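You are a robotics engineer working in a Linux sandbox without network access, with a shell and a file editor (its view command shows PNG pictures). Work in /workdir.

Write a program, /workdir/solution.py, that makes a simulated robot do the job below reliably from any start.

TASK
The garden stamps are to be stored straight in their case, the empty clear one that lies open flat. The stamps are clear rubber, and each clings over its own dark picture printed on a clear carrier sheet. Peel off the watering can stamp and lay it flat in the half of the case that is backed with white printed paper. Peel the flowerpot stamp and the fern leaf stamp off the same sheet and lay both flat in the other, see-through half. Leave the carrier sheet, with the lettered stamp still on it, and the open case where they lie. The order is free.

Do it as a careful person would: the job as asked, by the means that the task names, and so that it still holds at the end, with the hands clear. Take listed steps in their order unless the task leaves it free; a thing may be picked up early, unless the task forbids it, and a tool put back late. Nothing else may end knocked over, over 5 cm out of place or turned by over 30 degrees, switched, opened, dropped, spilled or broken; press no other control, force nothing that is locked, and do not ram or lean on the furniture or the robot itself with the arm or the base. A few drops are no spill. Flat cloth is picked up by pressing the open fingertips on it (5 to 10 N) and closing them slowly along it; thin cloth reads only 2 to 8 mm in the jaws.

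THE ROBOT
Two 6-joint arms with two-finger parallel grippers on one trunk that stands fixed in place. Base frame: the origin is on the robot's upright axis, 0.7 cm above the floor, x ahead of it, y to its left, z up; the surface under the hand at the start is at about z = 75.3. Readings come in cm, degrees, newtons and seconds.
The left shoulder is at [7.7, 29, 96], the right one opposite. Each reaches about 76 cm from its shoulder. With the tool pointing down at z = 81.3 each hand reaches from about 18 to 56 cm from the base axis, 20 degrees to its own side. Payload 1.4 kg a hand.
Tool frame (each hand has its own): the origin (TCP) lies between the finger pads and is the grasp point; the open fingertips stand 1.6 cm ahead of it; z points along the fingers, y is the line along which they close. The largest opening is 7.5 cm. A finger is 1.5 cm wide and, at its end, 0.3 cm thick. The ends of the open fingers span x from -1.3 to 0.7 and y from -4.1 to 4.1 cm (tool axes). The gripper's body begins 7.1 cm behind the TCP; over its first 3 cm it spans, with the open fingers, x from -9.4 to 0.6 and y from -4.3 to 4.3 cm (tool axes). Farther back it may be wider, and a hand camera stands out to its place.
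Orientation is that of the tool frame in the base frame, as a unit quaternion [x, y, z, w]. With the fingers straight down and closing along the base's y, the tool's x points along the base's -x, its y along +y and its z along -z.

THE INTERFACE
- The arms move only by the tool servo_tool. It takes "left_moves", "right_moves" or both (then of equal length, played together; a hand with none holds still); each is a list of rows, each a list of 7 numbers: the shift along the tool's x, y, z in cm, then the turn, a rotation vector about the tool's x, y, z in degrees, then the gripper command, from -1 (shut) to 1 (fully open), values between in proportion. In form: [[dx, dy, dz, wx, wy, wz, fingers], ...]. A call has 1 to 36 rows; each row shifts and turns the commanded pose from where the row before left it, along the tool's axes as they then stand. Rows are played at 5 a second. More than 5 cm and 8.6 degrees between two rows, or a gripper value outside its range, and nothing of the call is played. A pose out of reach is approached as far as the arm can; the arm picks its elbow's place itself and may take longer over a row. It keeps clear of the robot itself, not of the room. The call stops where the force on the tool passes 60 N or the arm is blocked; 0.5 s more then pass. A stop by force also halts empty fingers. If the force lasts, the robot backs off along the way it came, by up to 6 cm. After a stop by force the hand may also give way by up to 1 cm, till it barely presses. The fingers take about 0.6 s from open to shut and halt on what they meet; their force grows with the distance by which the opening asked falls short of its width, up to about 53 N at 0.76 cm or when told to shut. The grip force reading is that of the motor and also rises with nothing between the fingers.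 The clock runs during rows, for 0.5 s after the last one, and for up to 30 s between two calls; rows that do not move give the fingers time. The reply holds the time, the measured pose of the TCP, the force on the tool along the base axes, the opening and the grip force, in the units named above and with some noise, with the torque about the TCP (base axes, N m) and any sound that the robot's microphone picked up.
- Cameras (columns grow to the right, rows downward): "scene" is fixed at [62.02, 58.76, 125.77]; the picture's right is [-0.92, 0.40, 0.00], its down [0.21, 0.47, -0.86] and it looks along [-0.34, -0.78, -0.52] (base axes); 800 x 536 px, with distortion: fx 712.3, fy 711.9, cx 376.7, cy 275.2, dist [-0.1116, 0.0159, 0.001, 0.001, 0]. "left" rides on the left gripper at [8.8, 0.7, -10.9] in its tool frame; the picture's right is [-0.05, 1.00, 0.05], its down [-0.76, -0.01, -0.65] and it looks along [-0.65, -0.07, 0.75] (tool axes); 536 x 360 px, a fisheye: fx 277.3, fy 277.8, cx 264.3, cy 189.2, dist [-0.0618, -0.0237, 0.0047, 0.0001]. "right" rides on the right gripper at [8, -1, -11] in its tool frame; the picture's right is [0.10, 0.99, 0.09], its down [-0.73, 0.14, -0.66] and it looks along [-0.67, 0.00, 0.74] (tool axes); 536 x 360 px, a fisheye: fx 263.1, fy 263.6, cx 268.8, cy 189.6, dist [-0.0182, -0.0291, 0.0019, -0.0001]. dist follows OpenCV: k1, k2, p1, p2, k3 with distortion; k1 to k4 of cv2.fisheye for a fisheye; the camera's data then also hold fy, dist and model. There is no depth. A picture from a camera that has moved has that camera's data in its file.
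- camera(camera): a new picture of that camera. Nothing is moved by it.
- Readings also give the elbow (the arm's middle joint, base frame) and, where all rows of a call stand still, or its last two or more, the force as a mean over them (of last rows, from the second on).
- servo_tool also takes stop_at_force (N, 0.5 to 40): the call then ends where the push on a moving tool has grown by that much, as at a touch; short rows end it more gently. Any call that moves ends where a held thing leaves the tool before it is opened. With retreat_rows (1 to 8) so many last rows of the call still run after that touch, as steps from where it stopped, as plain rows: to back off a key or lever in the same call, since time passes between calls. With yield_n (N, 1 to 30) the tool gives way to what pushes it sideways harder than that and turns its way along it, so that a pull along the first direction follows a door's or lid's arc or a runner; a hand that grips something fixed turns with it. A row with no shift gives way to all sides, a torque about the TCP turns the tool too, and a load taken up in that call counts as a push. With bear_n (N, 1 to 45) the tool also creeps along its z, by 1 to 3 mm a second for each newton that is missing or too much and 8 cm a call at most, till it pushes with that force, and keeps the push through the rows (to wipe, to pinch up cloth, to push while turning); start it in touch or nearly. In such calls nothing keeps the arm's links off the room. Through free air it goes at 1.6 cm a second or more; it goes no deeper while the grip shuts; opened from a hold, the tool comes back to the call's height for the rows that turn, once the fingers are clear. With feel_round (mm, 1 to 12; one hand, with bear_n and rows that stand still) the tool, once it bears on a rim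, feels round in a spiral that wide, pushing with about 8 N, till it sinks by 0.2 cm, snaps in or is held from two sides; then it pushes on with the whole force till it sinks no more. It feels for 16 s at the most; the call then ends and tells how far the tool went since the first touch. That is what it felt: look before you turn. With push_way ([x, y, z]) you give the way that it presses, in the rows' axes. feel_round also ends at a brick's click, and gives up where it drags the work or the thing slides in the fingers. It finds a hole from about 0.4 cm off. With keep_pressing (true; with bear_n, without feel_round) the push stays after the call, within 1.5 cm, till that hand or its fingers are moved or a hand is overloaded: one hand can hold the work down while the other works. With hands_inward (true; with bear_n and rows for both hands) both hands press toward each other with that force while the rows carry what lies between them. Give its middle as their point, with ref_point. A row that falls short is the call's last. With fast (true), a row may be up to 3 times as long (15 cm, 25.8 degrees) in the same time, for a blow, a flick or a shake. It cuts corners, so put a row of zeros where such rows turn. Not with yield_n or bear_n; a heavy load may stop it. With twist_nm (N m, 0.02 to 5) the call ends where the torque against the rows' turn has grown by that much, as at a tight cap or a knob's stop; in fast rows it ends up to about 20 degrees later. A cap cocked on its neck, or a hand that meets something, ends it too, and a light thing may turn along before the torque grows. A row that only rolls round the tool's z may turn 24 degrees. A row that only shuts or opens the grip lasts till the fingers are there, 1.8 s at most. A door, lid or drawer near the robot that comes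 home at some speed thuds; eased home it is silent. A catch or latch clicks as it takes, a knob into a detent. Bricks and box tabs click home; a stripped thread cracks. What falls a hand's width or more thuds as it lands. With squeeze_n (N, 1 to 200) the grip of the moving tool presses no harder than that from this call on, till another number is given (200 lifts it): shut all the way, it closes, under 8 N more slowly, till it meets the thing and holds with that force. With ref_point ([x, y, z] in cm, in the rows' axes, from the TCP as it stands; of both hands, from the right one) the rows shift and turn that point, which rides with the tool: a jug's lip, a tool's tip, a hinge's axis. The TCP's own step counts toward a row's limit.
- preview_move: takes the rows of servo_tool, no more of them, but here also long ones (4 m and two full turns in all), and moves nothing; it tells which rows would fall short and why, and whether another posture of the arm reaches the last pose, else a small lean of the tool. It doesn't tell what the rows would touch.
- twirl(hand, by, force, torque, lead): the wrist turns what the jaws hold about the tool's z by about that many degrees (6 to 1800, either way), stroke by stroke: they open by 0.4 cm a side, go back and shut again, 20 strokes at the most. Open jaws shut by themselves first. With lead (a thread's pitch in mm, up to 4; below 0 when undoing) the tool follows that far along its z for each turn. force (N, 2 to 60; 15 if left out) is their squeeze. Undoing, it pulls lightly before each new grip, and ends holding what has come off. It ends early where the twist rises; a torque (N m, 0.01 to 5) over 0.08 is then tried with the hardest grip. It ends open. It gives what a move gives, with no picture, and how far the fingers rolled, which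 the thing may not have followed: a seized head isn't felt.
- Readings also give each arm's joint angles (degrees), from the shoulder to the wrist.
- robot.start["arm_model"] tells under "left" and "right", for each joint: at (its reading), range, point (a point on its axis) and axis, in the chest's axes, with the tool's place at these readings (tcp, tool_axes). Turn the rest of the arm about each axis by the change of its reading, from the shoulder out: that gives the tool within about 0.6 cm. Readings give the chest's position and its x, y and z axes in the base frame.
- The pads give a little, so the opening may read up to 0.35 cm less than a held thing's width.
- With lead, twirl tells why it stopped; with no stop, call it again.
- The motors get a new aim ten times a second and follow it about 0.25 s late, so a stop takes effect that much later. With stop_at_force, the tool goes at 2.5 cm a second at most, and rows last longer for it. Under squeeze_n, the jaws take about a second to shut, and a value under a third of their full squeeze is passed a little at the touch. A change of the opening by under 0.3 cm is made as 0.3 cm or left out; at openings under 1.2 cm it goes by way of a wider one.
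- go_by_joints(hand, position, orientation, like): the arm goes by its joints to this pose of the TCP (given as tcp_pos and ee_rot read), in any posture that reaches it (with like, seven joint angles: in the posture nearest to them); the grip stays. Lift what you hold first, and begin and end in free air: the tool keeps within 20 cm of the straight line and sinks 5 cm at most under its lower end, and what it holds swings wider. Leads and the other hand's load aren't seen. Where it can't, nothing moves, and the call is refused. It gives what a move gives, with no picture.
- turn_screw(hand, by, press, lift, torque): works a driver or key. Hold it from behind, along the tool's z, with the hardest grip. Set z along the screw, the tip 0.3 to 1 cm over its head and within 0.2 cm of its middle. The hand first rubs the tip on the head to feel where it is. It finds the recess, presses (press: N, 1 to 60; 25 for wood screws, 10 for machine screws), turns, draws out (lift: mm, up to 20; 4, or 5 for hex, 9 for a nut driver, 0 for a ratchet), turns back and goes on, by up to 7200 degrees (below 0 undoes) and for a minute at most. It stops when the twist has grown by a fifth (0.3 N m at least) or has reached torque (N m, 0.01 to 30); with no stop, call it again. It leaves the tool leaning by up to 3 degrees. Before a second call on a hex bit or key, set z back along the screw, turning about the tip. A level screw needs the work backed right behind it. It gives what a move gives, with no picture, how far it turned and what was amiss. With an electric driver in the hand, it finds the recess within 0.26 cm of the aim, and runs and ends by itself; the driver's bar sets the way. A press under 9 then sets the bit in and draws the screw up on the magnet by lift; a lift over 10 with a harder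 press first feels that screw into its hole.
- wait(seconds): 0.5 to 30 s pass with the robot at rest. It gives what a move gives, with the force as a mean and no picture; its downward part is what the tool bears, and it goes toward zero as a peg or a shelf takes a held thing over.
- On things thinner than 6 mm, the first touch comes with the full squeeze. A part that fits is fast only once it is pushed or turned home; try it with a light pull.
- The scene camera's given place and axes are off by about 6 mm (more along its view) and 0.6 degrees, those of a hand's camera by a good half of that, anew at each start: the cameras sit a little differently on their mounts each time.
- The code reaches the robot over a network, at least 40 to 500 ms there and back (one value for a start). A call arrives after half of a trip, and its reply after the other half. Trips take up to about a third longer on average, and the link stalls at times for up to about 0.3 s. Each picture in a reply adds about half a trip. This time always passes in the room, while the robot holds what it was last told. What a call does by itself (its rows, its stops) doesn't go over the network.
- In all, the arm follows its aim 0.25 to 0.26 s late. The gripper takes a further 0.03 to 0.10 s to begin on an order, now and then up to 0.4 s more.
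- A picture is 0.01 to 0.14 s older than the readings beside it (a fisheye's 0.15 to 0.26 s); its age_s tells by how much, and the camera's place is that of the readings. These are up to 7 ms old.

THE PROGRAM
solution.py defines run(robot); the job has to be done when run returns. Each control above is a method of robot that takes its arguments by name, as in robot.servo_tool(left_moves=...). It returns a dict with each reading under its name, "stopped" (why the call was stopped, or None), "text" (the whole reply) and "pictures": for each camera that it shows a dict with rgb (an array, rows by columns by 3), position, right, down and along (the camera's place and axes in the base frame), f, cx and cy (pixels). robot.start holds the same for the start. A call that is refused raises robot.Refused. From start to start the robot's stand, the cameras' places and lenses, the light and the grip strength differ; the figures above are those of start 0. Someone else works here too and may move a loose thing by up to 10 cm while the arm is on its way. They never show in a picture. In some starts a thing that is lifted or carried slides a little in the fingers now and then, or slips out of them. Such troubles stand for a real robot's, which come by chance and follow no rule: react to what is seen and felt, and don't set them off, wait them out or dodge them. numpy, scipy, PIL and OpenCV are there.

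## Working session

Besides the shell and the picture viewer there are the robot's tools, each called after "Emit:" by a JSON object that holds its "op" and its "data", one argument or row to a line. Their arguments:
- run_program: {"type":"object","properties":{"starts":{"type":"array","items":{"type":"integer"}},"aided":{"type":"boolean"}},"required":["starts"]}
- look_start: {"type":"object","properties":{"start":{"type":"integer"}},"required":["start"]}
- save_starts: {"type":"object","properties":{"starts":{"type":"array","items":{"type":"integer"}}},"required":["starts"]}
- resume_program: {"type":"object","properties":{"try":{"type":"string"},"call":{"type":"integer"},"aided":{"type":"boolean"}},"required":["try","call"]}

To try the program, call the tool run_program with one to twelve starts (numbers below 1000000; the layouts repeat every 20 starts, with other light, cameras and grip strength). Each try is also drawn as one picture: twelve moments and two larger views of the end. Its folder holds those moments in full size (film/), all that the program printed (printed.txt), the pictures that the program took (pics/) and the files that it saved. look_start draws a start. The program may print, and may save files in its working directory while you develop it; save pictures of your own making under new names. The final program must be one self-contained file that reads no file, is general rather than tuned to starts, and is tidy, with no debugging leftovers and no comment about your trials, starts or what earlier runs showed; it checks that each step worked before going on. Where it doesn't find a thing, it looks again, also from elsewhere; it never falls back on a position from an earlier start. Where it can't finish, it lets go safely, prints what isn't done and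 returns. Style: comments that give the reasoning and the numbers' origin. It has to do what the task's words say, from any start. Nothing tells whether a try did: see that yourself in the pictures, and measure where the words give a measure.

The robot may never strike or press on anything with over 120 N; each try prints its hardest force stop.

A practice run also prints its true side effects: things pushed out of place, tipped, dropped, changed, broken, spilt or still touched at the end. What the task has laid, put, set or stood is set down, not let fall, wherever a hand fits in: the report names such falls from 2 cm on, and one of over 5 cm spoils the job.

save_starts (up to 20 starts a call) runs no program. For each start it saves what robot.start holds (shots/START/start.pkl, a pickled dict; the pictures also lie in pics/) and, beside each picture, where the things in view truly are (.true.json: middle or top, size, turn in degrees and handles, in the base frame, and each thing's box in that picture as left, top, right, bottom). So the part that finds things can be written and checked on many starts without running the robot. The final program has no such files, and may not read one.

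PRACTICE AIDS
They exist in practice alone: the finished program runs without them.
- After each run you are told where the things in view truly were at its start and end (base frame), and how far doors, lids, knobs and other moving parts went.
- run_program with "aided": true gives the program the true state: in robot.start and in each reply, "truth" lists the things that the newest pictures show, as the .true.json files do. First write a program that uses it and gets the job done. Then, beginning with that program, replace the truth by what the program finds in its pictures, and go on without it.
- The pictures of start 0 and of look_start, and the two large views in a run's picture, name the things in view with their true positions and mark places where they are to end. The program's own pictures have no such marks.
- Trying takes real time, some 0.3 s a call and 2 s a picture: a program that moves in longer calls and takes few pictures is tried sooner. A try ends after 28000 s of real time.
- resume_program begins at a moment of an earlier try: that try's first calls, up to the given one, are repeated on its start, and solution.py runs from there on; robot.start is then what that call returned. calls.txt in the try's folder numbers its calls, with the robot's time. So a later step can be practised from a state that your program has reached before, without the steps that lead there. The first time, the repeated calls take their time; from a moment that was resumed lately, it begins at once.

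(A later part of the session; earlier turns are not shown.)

View /tmp/m117.png

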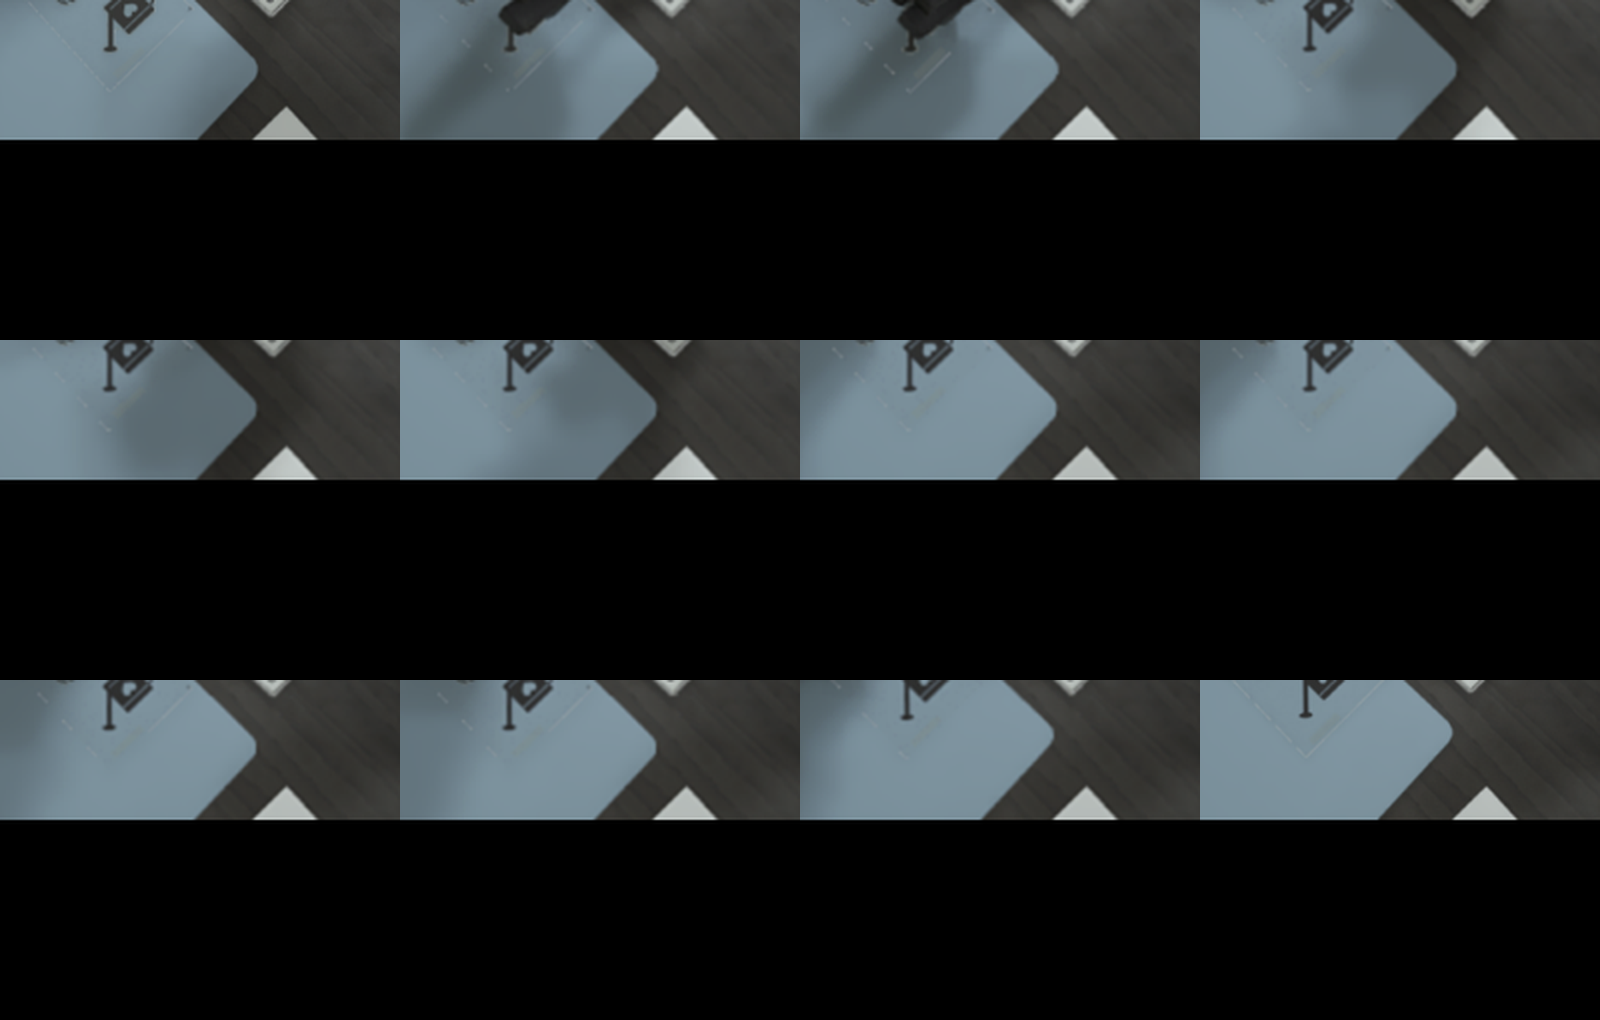

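Emit:
{"op": "run_program", "data": {
  "starts": [120,121,122,123,124,145,126,127,128,129]
}}

```text
start 120: the program ran to its end; ended at 436 s after 255 calls; force stops 0; side effects: none; picture: runs/039_start120/film.png
truly, at the start (base frame, cm): watering can stamp middle [56.4, 7.4, 75.7], turned 3.0 degrees; garden stamp case cover tray top [38.6, 8.5, 75.6], turned -87.0 degrees; flowerpot stamp middle [55.0, -3.5, 75.7], turned 3.0 degrees; garden stamp case base tray top [39.3, -6.4, 75.6], turned -87.0 degrees; fern stamp middle [59.1, -1.8, 75.7], turned 3.0 degrees; garden stamp case lid middle [38.6, 9.2, 75.6], turned to 90.0 degrees (shut 0.0, open 90.0); garden stamp case sleeve middle [38.6, 8.7, 75.4], turned to -0.0 degrees (shut 0.0, open 5.0); garden stamp case spine middle [38.9, 1.1, 75.4], turned to 90.0 degrees (shut 0.0, open 90.0); garden stamp case middle [39.3, -6.5, 75.7], turned -87.0 degrees; thank-you stamp middle [56.9, 3.0, 75.7], turned 3.0 degrees; watering can stamp sheet middle [56.9, 2.4, 75.5], turned 3.0 degrees; cardstock sheet middle [60.8, 27.6, 75.4], its own corners [[51.8, 34.1, 75.4], [51.7, 21.4, 75.4], [69.8, 21.2, 75.4], [69.9, 33.9, 75.4]], 100% lying open
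truly, at the end (base frame, cm): watering can stamp middle [41.0, 8.8, 75.8], turned 1.0 degrees; garden stamp case cover tray top [38.6, 8.5, 75.6], turned -87.0 degrees; flowerpot stamp middle [43.8, -6.4, 75.8], turned 0.0 degrees; garden stamp case base tray top [39.3, -6.4, 75.6], turned -87.0 degrees; fern stamp middle [38.2, -6.8, 75.8], turned 3.0 degrees; garden stamp case lid middle [38.6, 9.1, 75.6], turned to 90.0 degrees (shut 0.0, open 90.0); garden stamp case sleeve middle [38.6, 8.7, 75.4], turned to -0.0 degrees (shut 0.0, open 5.0); garden stamp case middle [39.3, -6.5, 75.7], turned -87.0 degrees; garden stamp case spine middle [38.9, 1.1, 75.4], turned to 90.0 degrees (shut 0.0, open 90.0); cardstock sheet middle [60.8, 27.6, 75.4], its own corners [[51.8, 34.1, 75.4], [51.7, 21.4, 75.4], [69.8, 21.2, 75.4], [69.9, 33.9, 75.4]], 100% lying open; cardstock sheet middle [60.6, 43.2, 75.4], its own corners [[51.1, 48.8, 75.4], [52.1, 36.1, 75.4], [70.1, 37.5, 75.4], [69.1, 50.2, 75.4]], 100% lying open; thank-you stamp middle [56.9, 3.0, 75.7], turned 3.0 degrees; watering can stamp sheet middle [56.9, 2.4, 75.6], turned 3.0 degrees
truly, parts that move: garden stamp case lid turns from 0 (shut) to 90 (open) degrees: 90 at the start, 90 to 90 on the way, 90 at the end; garden stamp case sleeve turns from 0 (shut) to 5 (open) degrees: -0 at the start, -0 to -0 on the way, -0 at the end; garden stamp case spine turns from 0 (shut) to 90 (open) degrees: 90 at the start, 90 to 90 on the way, 90 at the end; tea stamp case spine turns from 0 (shut) to 90 (open) degrees: -0 at the start, -0 to -0 on the way, -0 at the end

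start 121: the program ran to its end; ended at 374 s after 281 calls; force stops 0; side effects: none; picture: runs/039_start121/film.png
truly, at the start (base frame, cm): watering can stamp middle [50.0, 9.0, 77.0], turned -6.0 degrees; garden stamp case cover tray top [32.6, 12.6, 76.9], turned -96.0 degrees; flowerpot stamp middle [47.1, -1.6, 77.0], turned -6.0 degrees; garden stamp case base tray top [31.1, -2.2, 76.9], turned -96.0 degrees; fern stamp middle [51.4, -0.5, 77.0], turned -6.0 degrees; garden stamp case lid middle [32.6, 13.2, 76.9], turned to 90.0 degrees (shut 0.0, open 90.0); garden stamp case sleeve middle [32.6, 12.7, 76.7], turned to -0.0 degrees (shut 0.0, open 5.0); garden stamp case spine middle [31.8, 5.2, 76.7], turned to 90.0 degrees (shut 0.0, open 90.0); garden stamp case middle [31.1, -2.4, 77.0], turned -96.0 degrees; thank-you stamp middle [49.9, 4.6, 77.0], turned -6.0 degrees; watering can stamp sheet middle [49.8, 4.0, 76.8], turned -6.0 degrees; cardstock sheet middle [57.2, 28.4, 76.7], its own corners [[49.2, 36.0, 76.7], [47.3, 23.5, 76.7], [65.2, 20.8, 76.7], [67.1, 33.4, 76.7]], 100% lying open; desk mat middle [67.0, 2.3, 76.7], turned -96.0 degrees; cardstock sheet middle [59.2, 43.8, 76.7], its own corners [[50.5, 50.7, 76.7], [49.8, 38.0, 76.7], [67.8, 36.9, 76.7], [68.6, 49.6, 76.7]], 100% lying open; tea stamp case spine middle [65.0, -23.6, 78.0], turned to -0.0 degrees (shut 0.0, open 90.0); tea stamp case sleeve middle [64.4, -30.2, 78.7], turned to -0.0 degrees (shut 0.0, open 5.0)
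truly, at the end (base frame, cm): watering can stamp middle [35.5, 11.7, 77.1], turned -7.0 degrees; garden stamp case cover tray top [32.9, 12.1, 76.9], turned -96.0 degrees; flowerpot stamp middle [35.4, -2.8, 77.1], turned -7.0 degrees; garden stamp case base tray top [31.4, -2.7, 76.9], turned -96.0 degrees; fern stamp middle [30.6, -2.7, 77.1], turned -7.0 degrees; garden stamp case lid middle [33.0, 12.7, 76.9], turned to 90.0 degrees (shut 0.0, open 90.0); garden stamp case sleeve middle [33.0, 12.2, 76.7], turned to -0.0 degrees (shut 0.0, open 5.0); garden stamp case spine middle [32.2, 4.7, 76.7], turned to 90.0 degrees (shut 0.0, open 90.0); garden stamp case middle [31.4, -2.9, 77.0], turned -96.0 degrees; cardstock sheet middle [57.2, 28.4, 76.7], its own corners [[49.2, 36.0, 76.7], [47.3, 23.5, 76.7], [65.2, 20.8, 76.7], [67.1, 33.4, 76.7]], 100% lying open; grid paper pad middle [55.2, -43.8, 77.0], turned -96.0 degrees; thank-you stamp middle [49.6, 3.6, 77.0], turned -5.0 degrees; watering can stamp sheet middle [49.5, 3.0, 76.9], turned -5.0 degrees; cardstock sheet middle [59.2, 43.8, 76.7], its own corners [[50.5, 50.7, 76.7], [49.8, 38.0, 76.7], [67.8, 36.9, 76.7], [68.6, 49.6, 76.7]], 100% lying open; tea stamp case sleeve middle [64.4, -30.2, 78.7], turned to -0.0 degrees (shut 0.0, open 5.0); tea stamp case lid middle [64.3, -30.7, 78.5], turned to -0.0 degrees (shut 0.0, open 90.0)
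truly, parts that move: garden stamp case lid turns from 0 (shut) to 90 (open) degrees: 90 at the start, 90 to 90 on the way, 90 at the end; garden stamp case sleeve turns from 0 (shut) to 5 (open) degrees: -0 at the start, -0 to -0 on the way, -0 at the end; garden stamp case spine turns from 0 (shut) to 90 (open) degrees: 90 at the start, 90 to 90 on the way, 90 at the end; tea stamp case spine turns from 0 (shut) to 90 (open) degrees: -0 at the start, -0 to -0 on the way, -0 at the end; tea stamp case sleeve turns from 0 (shut) to 5 (open) degrees: -0 at the start, -0 to -0 on the way, -0 at the end; tea stamp case lid turns from 0 (shut) to 90 (open) degrees: -0 at the start, -0 to -0 on the way, -0 at the end; butterfly stamp case spine turns from 0 (shut) to 90 (open) degrees: 0 at the start, 0 to 0 on the way, 0 at the end

start 122: the program ran to its end; ended at 430 s after 333 calls; force stops 0; side effects: none; picture: runs/039_start122/film.png
truly, at the start (base frame, cm): watering can stamp middle [62.1, 8.3, 76.1], turned 5.0 degrees; garden stamp case cover tray top [44.3, 8.8, 76.1], turned -85.0 degrees; flowerpot stamp middle [61.0, -2.6, 76.1], turned 5.0 degrees; garden stamp case base tray top [45.5, -6.1, 76.1], turned -85.0 degrees; fern stamp middle [65.2, -0.9, 76.1], turned 5.0 degrees; garden stamp case lid middle [44.2, 9.4, 76.0], turned to 90.0 degrees (shut 0.0, open 90.0); garden stamp case sleeve middle [44.3, 8.9, 75.8], turned to -0.0 degrees (shut 0.0, open 5.0); garden stamp case middle [45.5, -6.2, 76.1], turned -85.0 degrees; garden stamp case spine middle [44.9, 1.4, 75.9], turned to 90.0 degrees (shut 0.0, open 90.0); thank-you stamp middle [62.7, 3.9, 76.1], turned 5.0 degrees; watering can stamp sheet middle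 [62.8, 3.3, 76.0], turned 5.0 degrees
truly, at the end (base frame, cm): watering can stamp middle [46.6, 9.2, 76.2], turned 3.0 degrees; garden stamp case cover tray top [44.3, 8.6, 76.1], turned -86.0 degrees; flowerpot stamp middle [49.8, -6.5, 76.2], turned 3.0 degrees; garden stamp case base tray top [45.4, -6.2, 76.1], turned -86.0 degrees; fern stamp middle [44.4, -6.6, 76.2], turned 2.0 degrees; garden stamp case lid middle [44.3, 9.2, 76.0], turned to 90.0 degrees (shut 0.0, open 90.0); garden stamp case sleeve middle [44.3, 8.8, 75.8], turned to -0.0 degrees (shut 0.0, open 5.0); garden stamp case middle [45.4, -6.4, 76.1], turned -86.0 degrees; garden stamp case spine middle [44.9, 1.2, 75.9], turned to 90.0 degrees (shut 0.0, open 90.0); cardstock sheet middle [65.8, 28.7, 75.8], its own corners [[56.5, 34.8, 75.8], [56.9, 22.1, 75.8], [75.0, 22.6, 75.8], [74.6, 35.3, 75.8]], 100% lying open; cardstock sheet middle [65.0, 44.2, 75.8], its own corners [[55.3, 49.4, 75.8], [56.8, 36.8, 75.8], [74.7, 38.9, 75.8], [73.3, 51.5, 75.8]], 100% lying open; thank-you stamp middle [61.0, 2.9, 76.2], turned 5.0 degrees; watering can stamp sheet middle [61.1, 2.3, 76.0], turned 5.0 degrees
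truly, parts that move: garden stamp case lid turns from 0 (shut) to 90 (open) degrees: 90 at the start, 90 to 90 on the way, 90 at the end; garden stamp case sleeve turns from 0 (shut) to 5 (open) degrees: -0 at the start, -0 to -0 on the way, -0 at the end; garden stamp case spine turns from 0 (shut) to 90 (open) degrees: 90 at the start, 90 to 90 on the way, 90 at the end; tea stamp case spine turns from 0 (shut) to 90 (open) degrees: -0 at the start, -0 to -0 on the way, -0 at the end; tea stamp case sleeve turns from 0 (shut) to 5 (open) degrees: -0 at the start, -0 to -0 on the way, -0 at the end

start 123: the program ran to its end; ended at 365 s after 305 calls; force stops 0; side effects: none; picture: runs/039_start123/film.png
truly, at the start (base frame, cm): watering can stamp middle [49.4, -0.1, 76.0], turned -6.0 degrees; garden stamp case cover tray top [31.9, 3.5, 75.9], turned -96.0 degrees; flowerpot stamp middle [46.4, -10.7, 76.0], turned -6.0 degrees; garden stamp case base tray top [30.5, -11.4, 75.9], turned -96.0 degrees; fern stamp middle [50.8, -9.7, 76.0], turned -6.0 degrees; garden stamp case lid middle [32.0, 4.1, 75.9], turned to 90.0 degrees (shut 0.0, open 90.0); garden stamp case sleeve middle [31.9, 3.6, 75.7], turned to -0.0 degrees (shut 0.0, open 5.0); garden stamp case middle [30.4, -11.5, 76.0], turned -96.0 degrees; garden stamp case spine middle [31.2, -3.9, 75.8], turned to 90.0 degrees (shut 0.0, open 90.0); thank-you stamp middle [49.2, -4.6, 76.0], turned -6.0 degrees; watering can stamp sheet middle [49.2, -5.1, 75.9], turned -6.0 degrees; cardstock sheet middle [56.6, 19.2, 75.7], its own corners [[48.6, 26.9, 75.7], [46.7, 14.3, 75.7], [64.6, 11.6, 75.7], [66.4, 24.2, 75.7]], 100% lying open; tea stamp case spine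 middle [64.3, -32.8, 77.0], turned to -0.0 degrees (shut 0.0, open 90.0); tea stamp case sleeve middle [63.7, -39.4, 77.7], turned to -0.0 degrees (shut 0.0, open 5.0); tea stamp case lid middle [63.6, -39.9, 77.5], turned to -0.0 degrees (shut 0.0, open 90.0); tea stamp case middle [63.7, -39.5, 76.6], turned -96.0 degrees
truly, at the end (base frame, cm): watering can stamp middle [34.9, 2.2, 76.1], turned -7.0 degrees; garden stamp case cover tray top [31.9, 3.4, 76.0], turned -96.0 degrees; flowerpot stamp middle [35.0, -12.0, 76.1], turned -6.0 degrees; garden stamp case base tray top [30.5, -11.4, 75.9], turned -96.0 degrees; fern stamp middle [29.9, -11.8, 76.1], turned -6.0 degrees; garden stamp case middle [30.4, -11.5, 76.0], turned -96.0 degrees; garden stamp case lid middle [31.9, 4.1, 75.9], turned to 90.0 degrees (shut 0.0, open 90.0); garden stamp case spine middle [31.2, -3.9, 75.8], turned to 90.0 degrees (shut 0.0, open 90.0); garden stamp case sleeve middle [31.9, 3.6, 75.7], turned to -0.0 degrees (shut 0.0, open 5.0); cardstock sheet middle [56.6, 19.2, 75.7], its own corners [[48.6, 26.9, 75.7], [46.7, 14.3, 75.7], [64.6, 11.6, 75.7], [66.4, 24.2, 75.7]], 100% lying open; watering can stamp sheet middle [49.0, -6.0, 75.9], turned -5.0 degrees; cardstock sheet middle [58.6, 34.6, 75.7], its own corners [[49.9, 41.5, 75.7], [49.1, 28.9, 75.7], [67.2, 27.7, 75.7], [68.0, 40.4, 75.7]], 100% lying open; thank-you stamp middle [49.1, -5.4, 76.1], turned -5.0 degrees; tea stamp case spine middle [64.3, -32.8, 77.0], turned to -0.0 degrees (shut 0.0, open 90.0); tea stamp case sleeve middle [63.7, -39.4, 77.7], turned to -0.0 degrees (shut 0.0, open 5.0); tea stamp case lid middle [63.6, -39.9, 77.5], turned to -0.0 degrees (shut 0.0, open 90.0)
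truly, parts that move: garden stamp case lid turns from 0 (shut) to 90 (open) degrees: 90 at the start, 90 to 90 on the way, 90 at the end; garden stamp case sleeve turns from 0 (shut) to 5 (open) degrees: -0 at the start, -0 to -0 on the way, -0 at the end; garden stamp case spine turns from 0 (shut) to 90 (open) degrees: 90 at the start, 90 to 90 on the way, 90 at the end; tea stamp case spine turns from 0 (shut) to 90 (open) degrees: -0 at the start, -0 to -0 on the way, -0 at the end; tea stamp case sleeve turns from 0 (shut) to 5 (open) degrees: -0 at the start, -0 to -0 on the way, -0 at the end; tea stamp case lid turns from 0 (shut) to 90 (open) degrees: -0 at the start, -0 to -0 on the way, -0 at the end

start 124: the program ran to its end; ended at 677 s after 422 calls; force stops 0; side effects: none; picture: runs/039_start124/film.png
truly, at the start (base frame, cm): watering can stamp middle [60.1, 10.0, 77.3], turned 6.0 degrees; garden stamp case cover tray top [42.2, 10.0, 77.2], turned -84.0 degrees; flowerpot stamp middle [59.3, -1.0, 77.3], turned 6.0 degrees; garden stamp case base tray top [43.8, -4.8, 77.2], turned -84.0 degrees; fern stamp middle [63.4, 0.9, 77.3], turned 6.0 degrees; garden stamp case lid middle [42.2, 10.6, 77.2], turned to 90.0 degrees (shut 0.0, open 90.0); garden stamp case sleeve middle [42.2, 10.2, 77.0], turned to -0.0 degrees (shut 0.0, open 5.0); garden stamp case spine middle [43.0, 2.7, 77.1], turned to 90.0 degrees (shut 0.0, open 90.0); garden stamp case middle [43.8, -4.9, 77.3], turned -84.0 degrees; thank-you stamp middle [60.8, 5.6, 77.3], turned 6.0 degrees; watering can stamp sheet middle [60.9, 5.0, 77.2], turned 6.0 degrees; cardstock sheet middle [63.2, 30.4, 77.0], its own corners [[53.9, 36.3,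 77.0], [54.5, 23.6, 77.0], [72.6, 24.6, 77.0], [71.9, 37.2, 77.0]], 100% lying open; cardstock sheet middle [62.1, 45.9, 77.0], its own corners [[52.3, 50.9, 77.0], [54.0, 38.3, 77.0], [71.9, 40.9, 77.0], [70.2, 53.4, 77.0]], 100% lying open
truly, at the end (base frame, cm): watering can stamp middle [45.2, 10.5, 77.4], turned 2.0 degrees; garden stamp case cover tray top [42.4, 9.9, 77.3], turned -85.0 degrees; flowerpot stamp middle [48.9, -4.5, 77.4], turned 4.0 degrees; garden stamp case base tray top [43.7, -4.9, 77.2], turned -85.0 degrees; fern stamp middle [42.5, -5.2, 77.4], turned 5.0 degrees; garden stamp case lid middle [42.3, 10.6, 77.2], turned to 90.0 degrees (shut 0.0, open 90.0); garden stamp case sleeve middle [42.3, 10.1, 77.0], turned to -0.0 degrees (shut 0.0, open 5.0); garden stamp case middle [43.7, -5.0, 77.3], turned -85.0 degrees; garden stamp case spine middle [43.0, 2.6, 77.1], turned to 90.0 degrees (shut 0.0, open 90.0); cardstock sheet middle [63.2, 30.4, 77.0], its own corners [[53.9, 36.3, 77.0], [54.5, 23.6, 77.0], [72.6, 24.6, 77.0], [71.9, 37.2, 77.0]], 100% lying open; cardstock sheet middle [62.1, 45.9, 77.0], its own corners [[52.3, 50.9, 77.0], [54.0, 38.3, 77.0], [71.9, 40.9, 77.0], [70.2, 53.4, 77.0]], 100% lying open; thank-you stamp middle [59.6, 4.2, 77.4], turned 7.0 degrees; watering can stamp sheet middle [59.7, 3.6, 77.2], turned 7.0 degrees
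truly, parts that move: garden stamp case lid turns from 0 (shut) to 90 (open) degrees: 90 at the start, 90 to 90 on the way, 90 at the end; garden stamp case sleeve turns from 0 (shut) to 5 (open) degrees: -0 at the start, -0 to -0 on the way, -0 at the end; garden stamp case spine turns from 0 (shut) to 90 (open) degrees: 90 at the start, 90 to 90 on the way, 90 at the end; tea stamp case spine turns from 0 (shut) to 90 (open) degrees: -0 at the start, -0 to -0 on the way, -0 at the end; butterfly stamp case spine turns from 0 (shut) to 90 (open) degrees: 0 at the start, 0 to 0 on the way, 0 at the end; tea stamp case sleeve turns from 0 (shut) to 5 (open) degrees: -0 at the start, -0 to -0 on the way, -0 at the end; tea stamp case lid turns from 0 (shut) to 90 (open) degrees: -0 at the start, -0 to -0 on the way, -0 at the end

start 145: the program ran to its end; ended at 385 s after 270 calls; force stops 0; side effects: none; picture: runs/039_start145/film.png
truly, at the start (base frame, cm): watering can stamp middle [44.5, 0.4, 76.2], turned -5.0 degrees; garden stamp case cover tray top [27.0, 3.9, 76.1], turned -95.0 degrees; flowerpot stamp middle [41.6, -10.2, 76.2], turned -5.0 degrees; garden stamp case base tray top [25.6, -10.9, 76.1], turned -95.0 degrees; fern stamp middle [45.9, -9.2, 76.2], turned -5.0 degrees; garden stamp case lid middle [27.1, 4.5, 76.1], turned to 90.0 degrees (shut 0.0, open 90.0); garden stamp case sleeve middle [27.0, 4.1, 75.9], turned to -0.0 degrees (shut 0.0, open 5.0); cardstock sheet middle [51.6, 19.8, 75.9], its own corners [[43.6, 27.4, 75.9], [41.7, 14.8, 75.9], [59.6, 12.2, 75.9], [61.5, 24.8, 75.9]], 100% lying open; thank-you stamp middle [44.3, -4.0, 76.2], turned -5.0 degrees; watering can stamp sheet middle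 [44.3, -4.6, 76.0], turned -5.0 degrees; tea stamp case spine middle [59.6, -32.2, 77.2], turned to -0.0 degrees (shut 0.0, open 90.0); garden stamp case spine middle [26.3, -3.4, 75.9], turned to 90.0 degrees (shut 0.0, open 90.0); tea stamp case sleeve middle [59.0, -38.8, 77.9], turned to -0.0 degrees (shut 0.0, open 5.0); tea stamp case lid middle [58.9, -39.3, 77.7], turned to -0.0 degrees (shut 0.0, open 90.0); tea stamp case middle [59.0, -38.9, 76.8], turned -95.0 degrees; garden stamp case middle [25.6, -11.0, 76.2], turned -95.0 degrees
truly, at the end (base frame, cm): watering can stamp middle [29.4, 3.1, 76.3], turned -5.0 degrees; garden stamp case cover tray top [26.9, 3.8, 76.1], turned -95.0 degrees; flowerpot stamp middle [29.8, -11.9, 76.3], turned -8.0 degrees; garden stamp case base tray top [25.5, -11.0, 76.1], turned -95.0 degrees; fern stamp middle [24.2, -11.4, 76.3], turned -8.0 degrees; garden stamp case middle [25.5, -11.1, 76.2], turned -95.0 degrees; cardstock sheet middle [51.6, 19.8, 75.9], its own corners [[43.6, 27.4, 75.9], [41.7, 14.8, 75.9], [59.6, 12.2, 75.9], [61.5, 24.8, 75.9]], 100% lying open; garden stamp case lid middle [27.0, 4.5, 76.1], turned to 90.0 degrees (shut 0.0, open 90.0); cardstock sheet middle [53.5, 35.2, 75.9], its own corners [[44.9, 42.1, 75.9], [44.1, 29.4, 75.9], [62.2, 28.3, 75.9], [62.9, 41.0, 75.9]], 100% lying open; garden stamp case sleeve middle [26.9, 4.0, 75.9], turned to -0.0 degrees (shut 0.0, open 5.0); garden stamp case spine middle [26.2, -3.5, 75.9], turned to 90.0 degrees (shut 0.0, open 90.0); watering can stamp sheet middle [44.3, -5.2, 76.1], turned -5.0 degrees; thank-you stamp middle [44.3, -4.6, 76.2], turned -5.0 degrees; tea stamp case spine middle [59.6, -32.2, 77.2], turned to -0.0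 degrees (shut 0.0, open 90.0); tea stamp case sleeve middle [59.0, -38.8, 77.9], turned to -0.0 degrees (shut 0.0, open 5.0); tea stamp case lid middle [58.9, -39.3, 77.7], turned to -0.0 degrees (shut 0.0, open 90.0)
truly, parts that move: garden stamp case lid turns from 0 (shut) to 90 (open) degrees: 90 at the start, 90 to 90 on the way, 90 at the end; garden stamp case sleeve turns from 0 (shut) to 5 (open) degrees: -0 at the start, -0 to -0 on the way, -0 at the end; tea stamp case spine turns from 0 (shut) to 90 (open) degrees: -0 at the start, -0 to -0 on the way, -0 at the end; garden stamp case spine turns from 0 (shut) to 90 (open) degrees: 90 at the start, 90 to 90 on the way, 90 at the end; tea stamp case sleeve turns from 0 (shut) to 5 (open) degrees: -0 at the start, -0 to -0 on the way, -0 at the end; tea stamp case lid turns from 0 (shut) to 90 (open) degrees: -0 at the start, -0 to -0 on the way, -0 at the end; butterfly stamp case spine turns from 0 (shut) to 90 (open) degrees: 0 at the start, 0 to 0 on the way, 0 at the end; snowflake stamp case spine turns from 0 (shut) to 90 (open) degrees: 0 at the start, 0 to 0 on the way, 0 at the end

start 126: the program ran to its end; ended at 506 s after 391 calls; force stops 0; side effects: none; picture: runs/039_start126/film.png
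truly, at the start (base frame, cm): watering can stamp middle [58.0, -1.4, 76.9], turned 1.0 degrees; garden stamp case cover tray top [40.2, 0.0, 76.8], turned -89.0 degrees; flowerpot stamp middle [56.3, -12.3, 76.9], turned 1.0 degrees; garden stamp case base tray top [40.6, -14.9, 76.8], turned -89.0 degrees; fern stamp middle [60.5, -10.8, 76.9], turned 1.0 degrees; garden stamp case lid middle [40.2, 0.6, 76.8], turned to 90.0 degrees (shut 0.0, open 90.0); garden stamp case sleeve middle [40.2, 0.1, 76.6], turned to -0.0 degrees (shut 0.0, open 5.0); garden stamp case middle [40.6, -15.0, 76.9], turned -89.0 degrees; garden stamp case spine middle [40.4, -7.4, 76.7], turned to 90.0 degrees (shut 0.0, open 90.0); watering can stamp sheet middle [58.4, -6.4, 76.8], turned 1.0 degrees; thank-you stamp middle [58.4, -5.8, 76.9], turned 1.0 degrees; cardstock sheet middle [62.7, 18.7, 76.6], its own corners [[53.9, 25.3, 76.6], [53.5, 12.6, 76.6], [71.6, 12.1, 76.6], [71.9, 24.8, 76.6]], 100% lying open; cardstock sheet middle [62.8, 34.2, 76.6], its own corners [[53.4, 40.0, 76.6], [54.2, 27.3, 76.6], [72.3, 28.4, 76.6], [71.5, 41.1, 76.6]], 100% lying open
truly, at the end (base frame, cm): watering can stamp middle [44.4, -0.3, 77.0], turned -5.0 degrees; garden stamp case cover tray top [40.3, -0.1, 76.8], turned -89.0 degrees; flowerpot stamp middle [45.5, -15.0, 77.0], turned 1.0 degrees; garden stamp case base tray top [40.7, -15.0, 76.8], turned -89.0 degrees; fern stamp middle [40.1, -15.0, 77.0], turned -1.0 degrees; garden stamp case middle [40.7, -15.1, 76.9], turned -89.0 degrees; garden stamp case spine middle [40.5, -7.5, 76.7], turned to 90.0 degrees (shut 0.0, open 90.0); garden stamp case lid middle [40.3, 0.6, 76.8], turned to 90.0 degrees (shut 0.0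, open 90.0); garden stamp case sleeve middle [40.3, 0.1, 76.6], turned to -0.0 degrees (shut 0.0, open 5.0); cardstock sheet middle [62.8, 34.2, 76.6], its own corners [[53.4, 40.0, 76.6], [54.2, 27.3, 76.6], [72.3, 28.4, 76.6], [71.5, 41.1, 76.6]], 100% lying open; cardstock sheet middle [62.7, 18.7, 76.6], its own corners [[53.9, 25.3, 76.6], [53.5, 12.6, 76.6], [71.6, 12.1, 76.6], [71.9, 24.8, 76.6]], 100% lying open; watering can stamp sheet middle [58.4, -6.7, 76.8], turned 2.0 degrees; thank-you stamp middle [58.3, -6.1, 76.9], turned 2.0 degrees
truly, parts that move: garden stamp case lid turns from 0 (shut) to 90 (open) degrees: 90 at the start, 90 to 90 on the way, 90 at the end; garden stamp case sleeve turns from 0 (shut) to 5 (open) degrees: -0 at the start, -0 to -0 on the way, -0 at the end; garden stamp case spine turns from 0 (shut) to 90 (open) degrees: 90 at the start, 90 to 90 on the way, 90 at the end; tea stamp case spine turns from 0 (shut) to 90 (open) degrees: -0 at the start, -0 to -0 on the way, -0 at the end

start 127: the program ran to its end; ended at 411 s after 279 calls; force stops 0; side effects: none; picture: runs/039_start127/film.png
truly, at the start (base frame, cm): watering can stamp middle [50.1, -3.1, 77.3], turned 0.0 degrees; garden stamp case cover tray top [32.4, -1.3, 77.2], turned -90.0 degrees; flowerpot stamp middle [48.3, -13.9, 77.3], turned 0.0 degrees; garden stamp case base tray top [32.5, -16.2, 77.2], turned -90.0 degrees; fern stamp middle [52.5, -12.5, 77.3], turned 0.0 degrees; garden stamp case middle [32.5, -16.3, 77.3], turned -90.0 degrees; garden stamp case spine middle [32.5, -8.7, 77.1], turned to 90.0 degrees (shut 0.0, open 90.0); cardstock sheet middle [55.7, 32.4, 77.0], its own corners [[46.4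, 38.4, 77.0], [46.9, 25.7, 77.0], [65.0, 26.5, 77.0], [64.5, 39.1, 77.0]], 100% lying open; garden stamp case sleeve middle [32.4, -1.2, 77.0], turned to -0.0 degrees (shut 0.0, open 5.0); garden stamp case lid middle [32.4, -0.7, 77.2], turned to 90.0 degrees (shut 0.0, open 90.0); watering can stamp sheet middle [50.5, -8.1, 77.2], turned 0.0 degrees; thank-you stamp middle [50.5, -7.5, 77.3], turned 0.0 degrees; cardstock sheet middle [55.3, 16.9, 77.0], its own corners [[46.6, 23.7, 77.0], [46.0, 11.0, 77.0], [64.1, 10.2, 77.0], [64.7, 22.8, 77.0]], 100% lying open; tea label middle [72.6, 39.8, 77.0], turned -84.0 degrees; months label middle [75.2, 40.0, 77.0], turned -84.0 degrees; label liner middle [75.2, 40.0, 77.0], turned -84.0 degrees
truly, at the end (base frame, cm): watering can stamp middle [34.6, -2.1, 77.4], turned 0.0 degrees; garden stamp case cover tray top [32.3, -1.4, 77.2], turned -90.0 degrees; flowerpot stamp middle [36.9, -16.6, 77.4], turned 1.0 degrees; garden stamp case base tray top [32.4, -16.3, 77.2], turned -90.0 degrees; fern stamp middle [31.3, -16.5, 77.4], turned -2.0 degrees; garden stamp case middle [32.4, -16.4, 77.3], turned -90.0 degrees; garden stamp case spine middle [32.4, -8.8, 77.1], turned to 90.0 degrees (shut 0.0, open 90.0); cardstock sheet middle [55.7, 32.4, 77.0], its own corners [[46.4, 38.4, 77.0], [46.9, 25.7, 77.0], [65.0, 26.5, 77.0], [64.5, 39.1, 77.0]], 100% lying open; garden stamp case sleeve middle [32.3, -1.3, 77.0], turned to -0.0 degrees (shut 0.0, open 5.0); garden stamp case lid middle [32.3, -0.8, 77.2], turned to 90.0 degrees (shut 0.0, open 90.0); cardstock sheet middle [55.3, 16.9, 77.0], its own corners [[46.6, 23.7, 77.0], [46.0, 11.0, 77.0], [64.1, 10.2, 77.0], [64.7, 22.8, 77.0]], 100% lying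 open; watering can stamp sheet middle [50.5, -8.3, 77.2], turned 1.0 degrees; thank-you stamp middle [50.5, -7.7, 77.3], turned 1.0 degrees; tea stamp case spine middle [68.4, -34.0, 78.3], turned to -0.0 degrees (shut 0.0, open 90.0); tea stamp case sleeve middle [68.4, -40.7, 79.0], turned to -0.0 degrees (shut 0.0, open 5.0); tea stamp case lid middle [68.4, -41.2, 78.8], turned to -0.0 degrees (shut 0.0, open 90.0)
truly, parts that move: garden stamp case spine turns from 0 (shut) to 90 (open) degrees: 90 at the start, 90 to 90 on the way, 90 at the end; garden stamp case sleeve turns from 0 (shut) to 5 (open) degrees: -0 at the start, -0 to -0 on the way, -0 at the end; garden stamp case lid turns from 0 (shut) to 90 (open) degrees: 90 at the start, 90 to 90 on the way, 90 at the end; tea stamp case spine turns from 0 (shut) to 90 (open) degrees: -0 at the start, -0 to -0 on the way, -0 at the end; tea stamp case sleeve turns from 0 (shut) to 5 (open) degrees: -0 at the start, -0 to -0 on the way, -0 at the end; tea stamp case lid turns from 0 (shut) to 90 (open) degrees: -0 at the start, -0 to -0 on the way, -0 at the end

start 128: the program ran to its end; ended at 377 s after 258 calls; force stops 0; side effects: none; picture: runs/039_start128/film.png
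truly, at the start (base frame, cm): watering can stamp middle [44.1, 6.1, 75.8], turned 1.0 degrees; garden stamp case cover tray top [26.4, 7.7, 75.8], turned -89.0 degrees; flowerpot stamp middle [42.3, -4.8, 75.8], turned 1.0 degrees; garden stamp case base tray top [26.6, -7.2, 75.8], turned -89.0 degrees; fern stamp middle [46.6, -3.3, 75.8], turned 1.0 degrees; garden stamp case lid middle [26.4, 8.4, 75.7], turned to 90.0 degrees (shut 0.0, open 90.0); garden stamp case sleeve middle [26.4, 7.9, 75.5], turned to -0.0 degrees (shut 0.0, open 5.0); garden stamp case middle [26.6, -7.3, 75.8], turned -89.0 degrees; garden stamp case spine middle [26.5, 0.3, 75.6], turned to 90.0 degrees (shut 0.0, open 90.0); thank-you stamp middle [44.5, 1.7, 75.8], turned 1.0 degrees; watering can stamp sheet middle [44.5, 1.1, 75.7], turned 1.0 degrees; cardstock sheet middle [49.1, 26.1, 75.5], its own corners [[40.4, 32.8, 75.5], [39.9, 20.2, 75.5], [57.9, 19.4, 75.5], [58.4, 32.1, 75.5]], 100% lying open; tea stamp case spine middle [62.6, -24.7, 76.8], turned to -0.0 degrees (shut 0.0, open 90.0); tea stamp case sleeve middle [62.7, -31.4, 77.5], turned to -0.0 degrees (shut 0.0, open 5.0); tea stamp case lid middle [62.7, -31.9, 77.3], turned to -0.0 degrees (shut 0.0, open 90.0); tea stamp case middle [62.7, -31.5, 76.4], turned -89.0 degrees
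truly, at the end (base frame, cm): watering can stamp middle [28.2, 8.4, 75.9], turned 1.0 degrees; garden stamp case cover tray top [26.1, 8.1, 75.8], turned -89.0 degrees; flowerpot stamp middle [31.1, -6.5, 75.9], turned 1.0 degrees; garden stamp case base tray top [26.3, -6.8, 75.8], turned -89.0 degrees; fern stamp middle [25.5, -7.0, 75.9], turned 2.0 degrees; cardstock sheet middle [49.1, 26.1, 75.5], its own corners [[40.4, 32.8, 75.5], [39.9, 20.2, 75.5], [57.9, 19.4, 75.5], [58.4, 32.1, 75.5]], 100% lying open; garden stamp case lid middle [26.1, 8.7, 75.7], turned to 90.0 degrees (shut 0.0, open 90.0); garden stamp case sleeve middle [26.1, 8.2, 75.5], turned to -0.0 degrees (shut 0.0, open 5.0); garden stamp case middle [26.3, -7.0, 75.8], turned -89.0 degrees; cardstock sheet middle [49.5, 41.6, 75.5], its own corners [[40.1, 47.6, 75.5], [40.7, 34.9, 75.5], [58.8, 35.7, 75.5], [58.2, 48.4, 75.5]], 100% lying open; garden stamp case spine middle [26.2, 0.7, 75.6], turned to 90.0 degrees (shut 0.0, open 90.0); thank-you stamp middle [44.6, 1.2, 75.9], turned 1.0 degrees; grid paper pad middle [55.0, -45.8, 75.9], turned -89.0 degrees; watering can stamp sheet middle [44.7, 0.6, 75.7], turned 1.0 degrees; tea stamp case sleeve middle [62.7, -31.4, 77.5], turned to -0.0 degrees (shut 0.0, open 5.0); tea stamp case lid middle [62.7, -31.9, 77.3], turned to -0.0 degrees (shut 0.0, open 90.0)
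truly, parts that move: garden stamp case lid turns from 0 (shut) to 90 (open) degrees: 90 at the start, 90 to 90 on the way, 90 at the end; garden stamp case sleeve turns from 0 (shut) to 5 (open) degrees: -0 at the start, -0 to -0 on the way, -0 at the end; garden stamp case spine turns from 0 (shut) to 90 (open) degrees: 90 at the start, 90 to 90 on the way, 90 at the end; tea stamp case spine turns from 0 (shut) to 90 (open) degrees: -0 at the start, -0 to -0 on the way, -0 at the end; tea stamp case sleeve turns from 0 (shut) to 5 (open) degrees: -0 at the start, -0 to -0 on the way, -0 at the end; tea stamp case lid turns from 0 (shut) to 90 (open) degrees: -0 at the start, -0 to -0 on the way, -0 at the end

start 129: the program ran to its end; ended at 401 s after 283 calls; force stops 0; side effects: none; picture: runs/039_start129/film.png
truly, at the start (base frame, cm): watering can stamp middle [58.7, 12.7, 75.6], turned 4.0 degrees; garden stamp case cover tray top [40.9, 13.4, 75.5], turned -86.0 degrees; flowerpot stamp middle [57.6, 1.8, 75.6], turned 4.0 degrees; garden stamp case base tray top [42.0, -1.5, 75.5], turned -86.0 degrees; fern stamp middle [61.7, 3.5, 75.6], turned 4.0 degrees; garden stamp case lid middle [40.9, 14.0, 75.5], turned to 90.0 degrees (shut 0.0, open 90.0); garden stamp case sleeve middle [40.9, 13.5, 75.3], turned to -0.0 degrees (shut 0.0, open 5.0); garden stamp case middle [42.0, -1.6, 75.6], turned -86.0 degrees; garden stamp case spine middle [41.4, 6.0, 75.3], turned to 90.0 degrees (shut 0.0, open 90.0); thank-you stamp middle [59.3, 8.4, 75.6], turned 4.0 degrees; watering can stamp sheet middle [59.4, 7.8, 75.4], turned 4.0 degrees; cardstock sheet middle [62.5, 33.1, 75.2], its own corners [[53.4, 39.2, 75.2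], [53.6, 26.5, 75.2], [71.7, 26.9, 75.2], [71.5, 39.6, 75.2]], 100% lying open
truly, at the end (base frame, cm): watering can stamp middle [44.3, 13.5, 75.6], turned 2.0 degrees; garden stamp case cover tray top [41.4, 13.1, 75.5], turned -86.0 degrees; flowerpot stamp middle [47.3, -1.5, 75.7], turned 5.0 degrees; garden stamp case base tray top [42.4, -1.8, 75.5], turned -86.0 degrees; fern stamp middle [42.0, -1.7, 75.6], turned 6.0 degrees; garden stamp case lid middle [41.3, 13.7, 75.5], turned to 90.0 degrees (shut 0.0, open 90.0); garden stamp case sleeve middle [41.3, 13.2, 75.3], turned to -0.0 degrees (shut 0.0, open 5.0); garden stamp case spine middle [41.9, 5.7, 75.3], turned to 90.0 degrees (shut 0.0, open 90.0); garden stamp case middle [42.4, -1.9, 75.6], turned -86.0 degrees; cardstock sheet middle [62.5, 33.1, 75.2], its own corners [[53.4, 39.2, 75.2], [53.6, 26.5, 75.2], [71.7, 26.9, 75.2], [71.5, 39.6, 75.2]], 100% lying open; thank-you stamp middle [59.7, 7.5, 75.6], turned 5.0 degrees; watering can stamp sheet middle [59.8, 6.9, 75.4], turned 5.0 degrees; cardstock sheet middle [61.9, 48.6, 75.2], its own corners [[52.3, 53.9, 75.2], [53.6, 41.3, 75.2], [71.6, 43.2, 75.2], [70.3, 55.8, 75.2]], 100% lying open
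truly, parts that move: garden stamp case lid turns from 0 (shut) to 90 (open) degrees: 90 at the start, 90 to 90 on the way, 90 at the end; garden stamp case sleeve turns from 0 (shut) to 5 (open) degrees: -0 at the start, -0 to -0 on the way, -0 at the end; garden stamp case spine turns from 0 (shut) to 90 (open) degrees: 90 at the start, 90 to 90 on the way, 90 at the end; butterfly stamp case spine turns from 0 (shut) to 90 (open) degrees: 0 at the start, 0 to 0 on the way, 0 at the end; tea stamp case spine turns from 0 (shut) to 90 (open) degrees: -0 at the start, -0 to -0 on the way, -0 at the end; tea stamp case sleeve turns from 0 (shut) to 5 (open) degrees: -0 at the start, -0 to -0 on the way, -0 at the end; tea stamp case lid turns from 0 (shut) to 90 (open) degrees: -0 at the start, -0 to -0 on the way, -0 at the end
```

```bash
cd /workdir; for d in runs/039_*; do echo "== $d: [$(cat $d/printed.txt | tr '\n' '|')]"; done; head -30 runs/039_start124/calls.txt | cut -c1-220; echo; cat runs/03[89]_*/calls.txt | grep -ic -e "left the tool" ; cat runs/03[89]_*/calls.txt | grep -i -e thud -e click | head
```

```text
== runs/039_start120: []
== runs/039_start121: []
== runs/039_start122: []
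== runs/039_start123: []
== runs/039_start124: []
== runs/039_start126: []
== runs/039_start127: []
== runs/039_start128: []
== runs/039_start129: []
== runs/039_start145: []
1 1.9 s servo_tool
2 4.4 s servo_tool
3 4.8 s camera
4 12.7 s servo_tool
5 13.1 s camera
6 13.7 s camera
7 16.1 s servo_tool
8 16.5 s camera
9 17.2 s camera
10 19.9 s servo_tool
11 20.3 s camera
12 22.8 s servo_tool
13 23.2 s camera
14 25.6 s servo_tool
15 25.9 s camera
16 28.3 s servo_tool
17 28.6 s camera
18 31.0 s servo_tool
19 31.4 s camera
20 33.8 s servo_tool
21 34.1 s camera
22 36.1 s servo_tool
23 36.5 s camera
24 38.4 s servo_tool
25 38.8 s camera
26 40.7 s servo_tool
27 41.1 s camera
28 43.0 s servo_tool
29 43.4 s camera
30 45.4 s servo_tool

0
```

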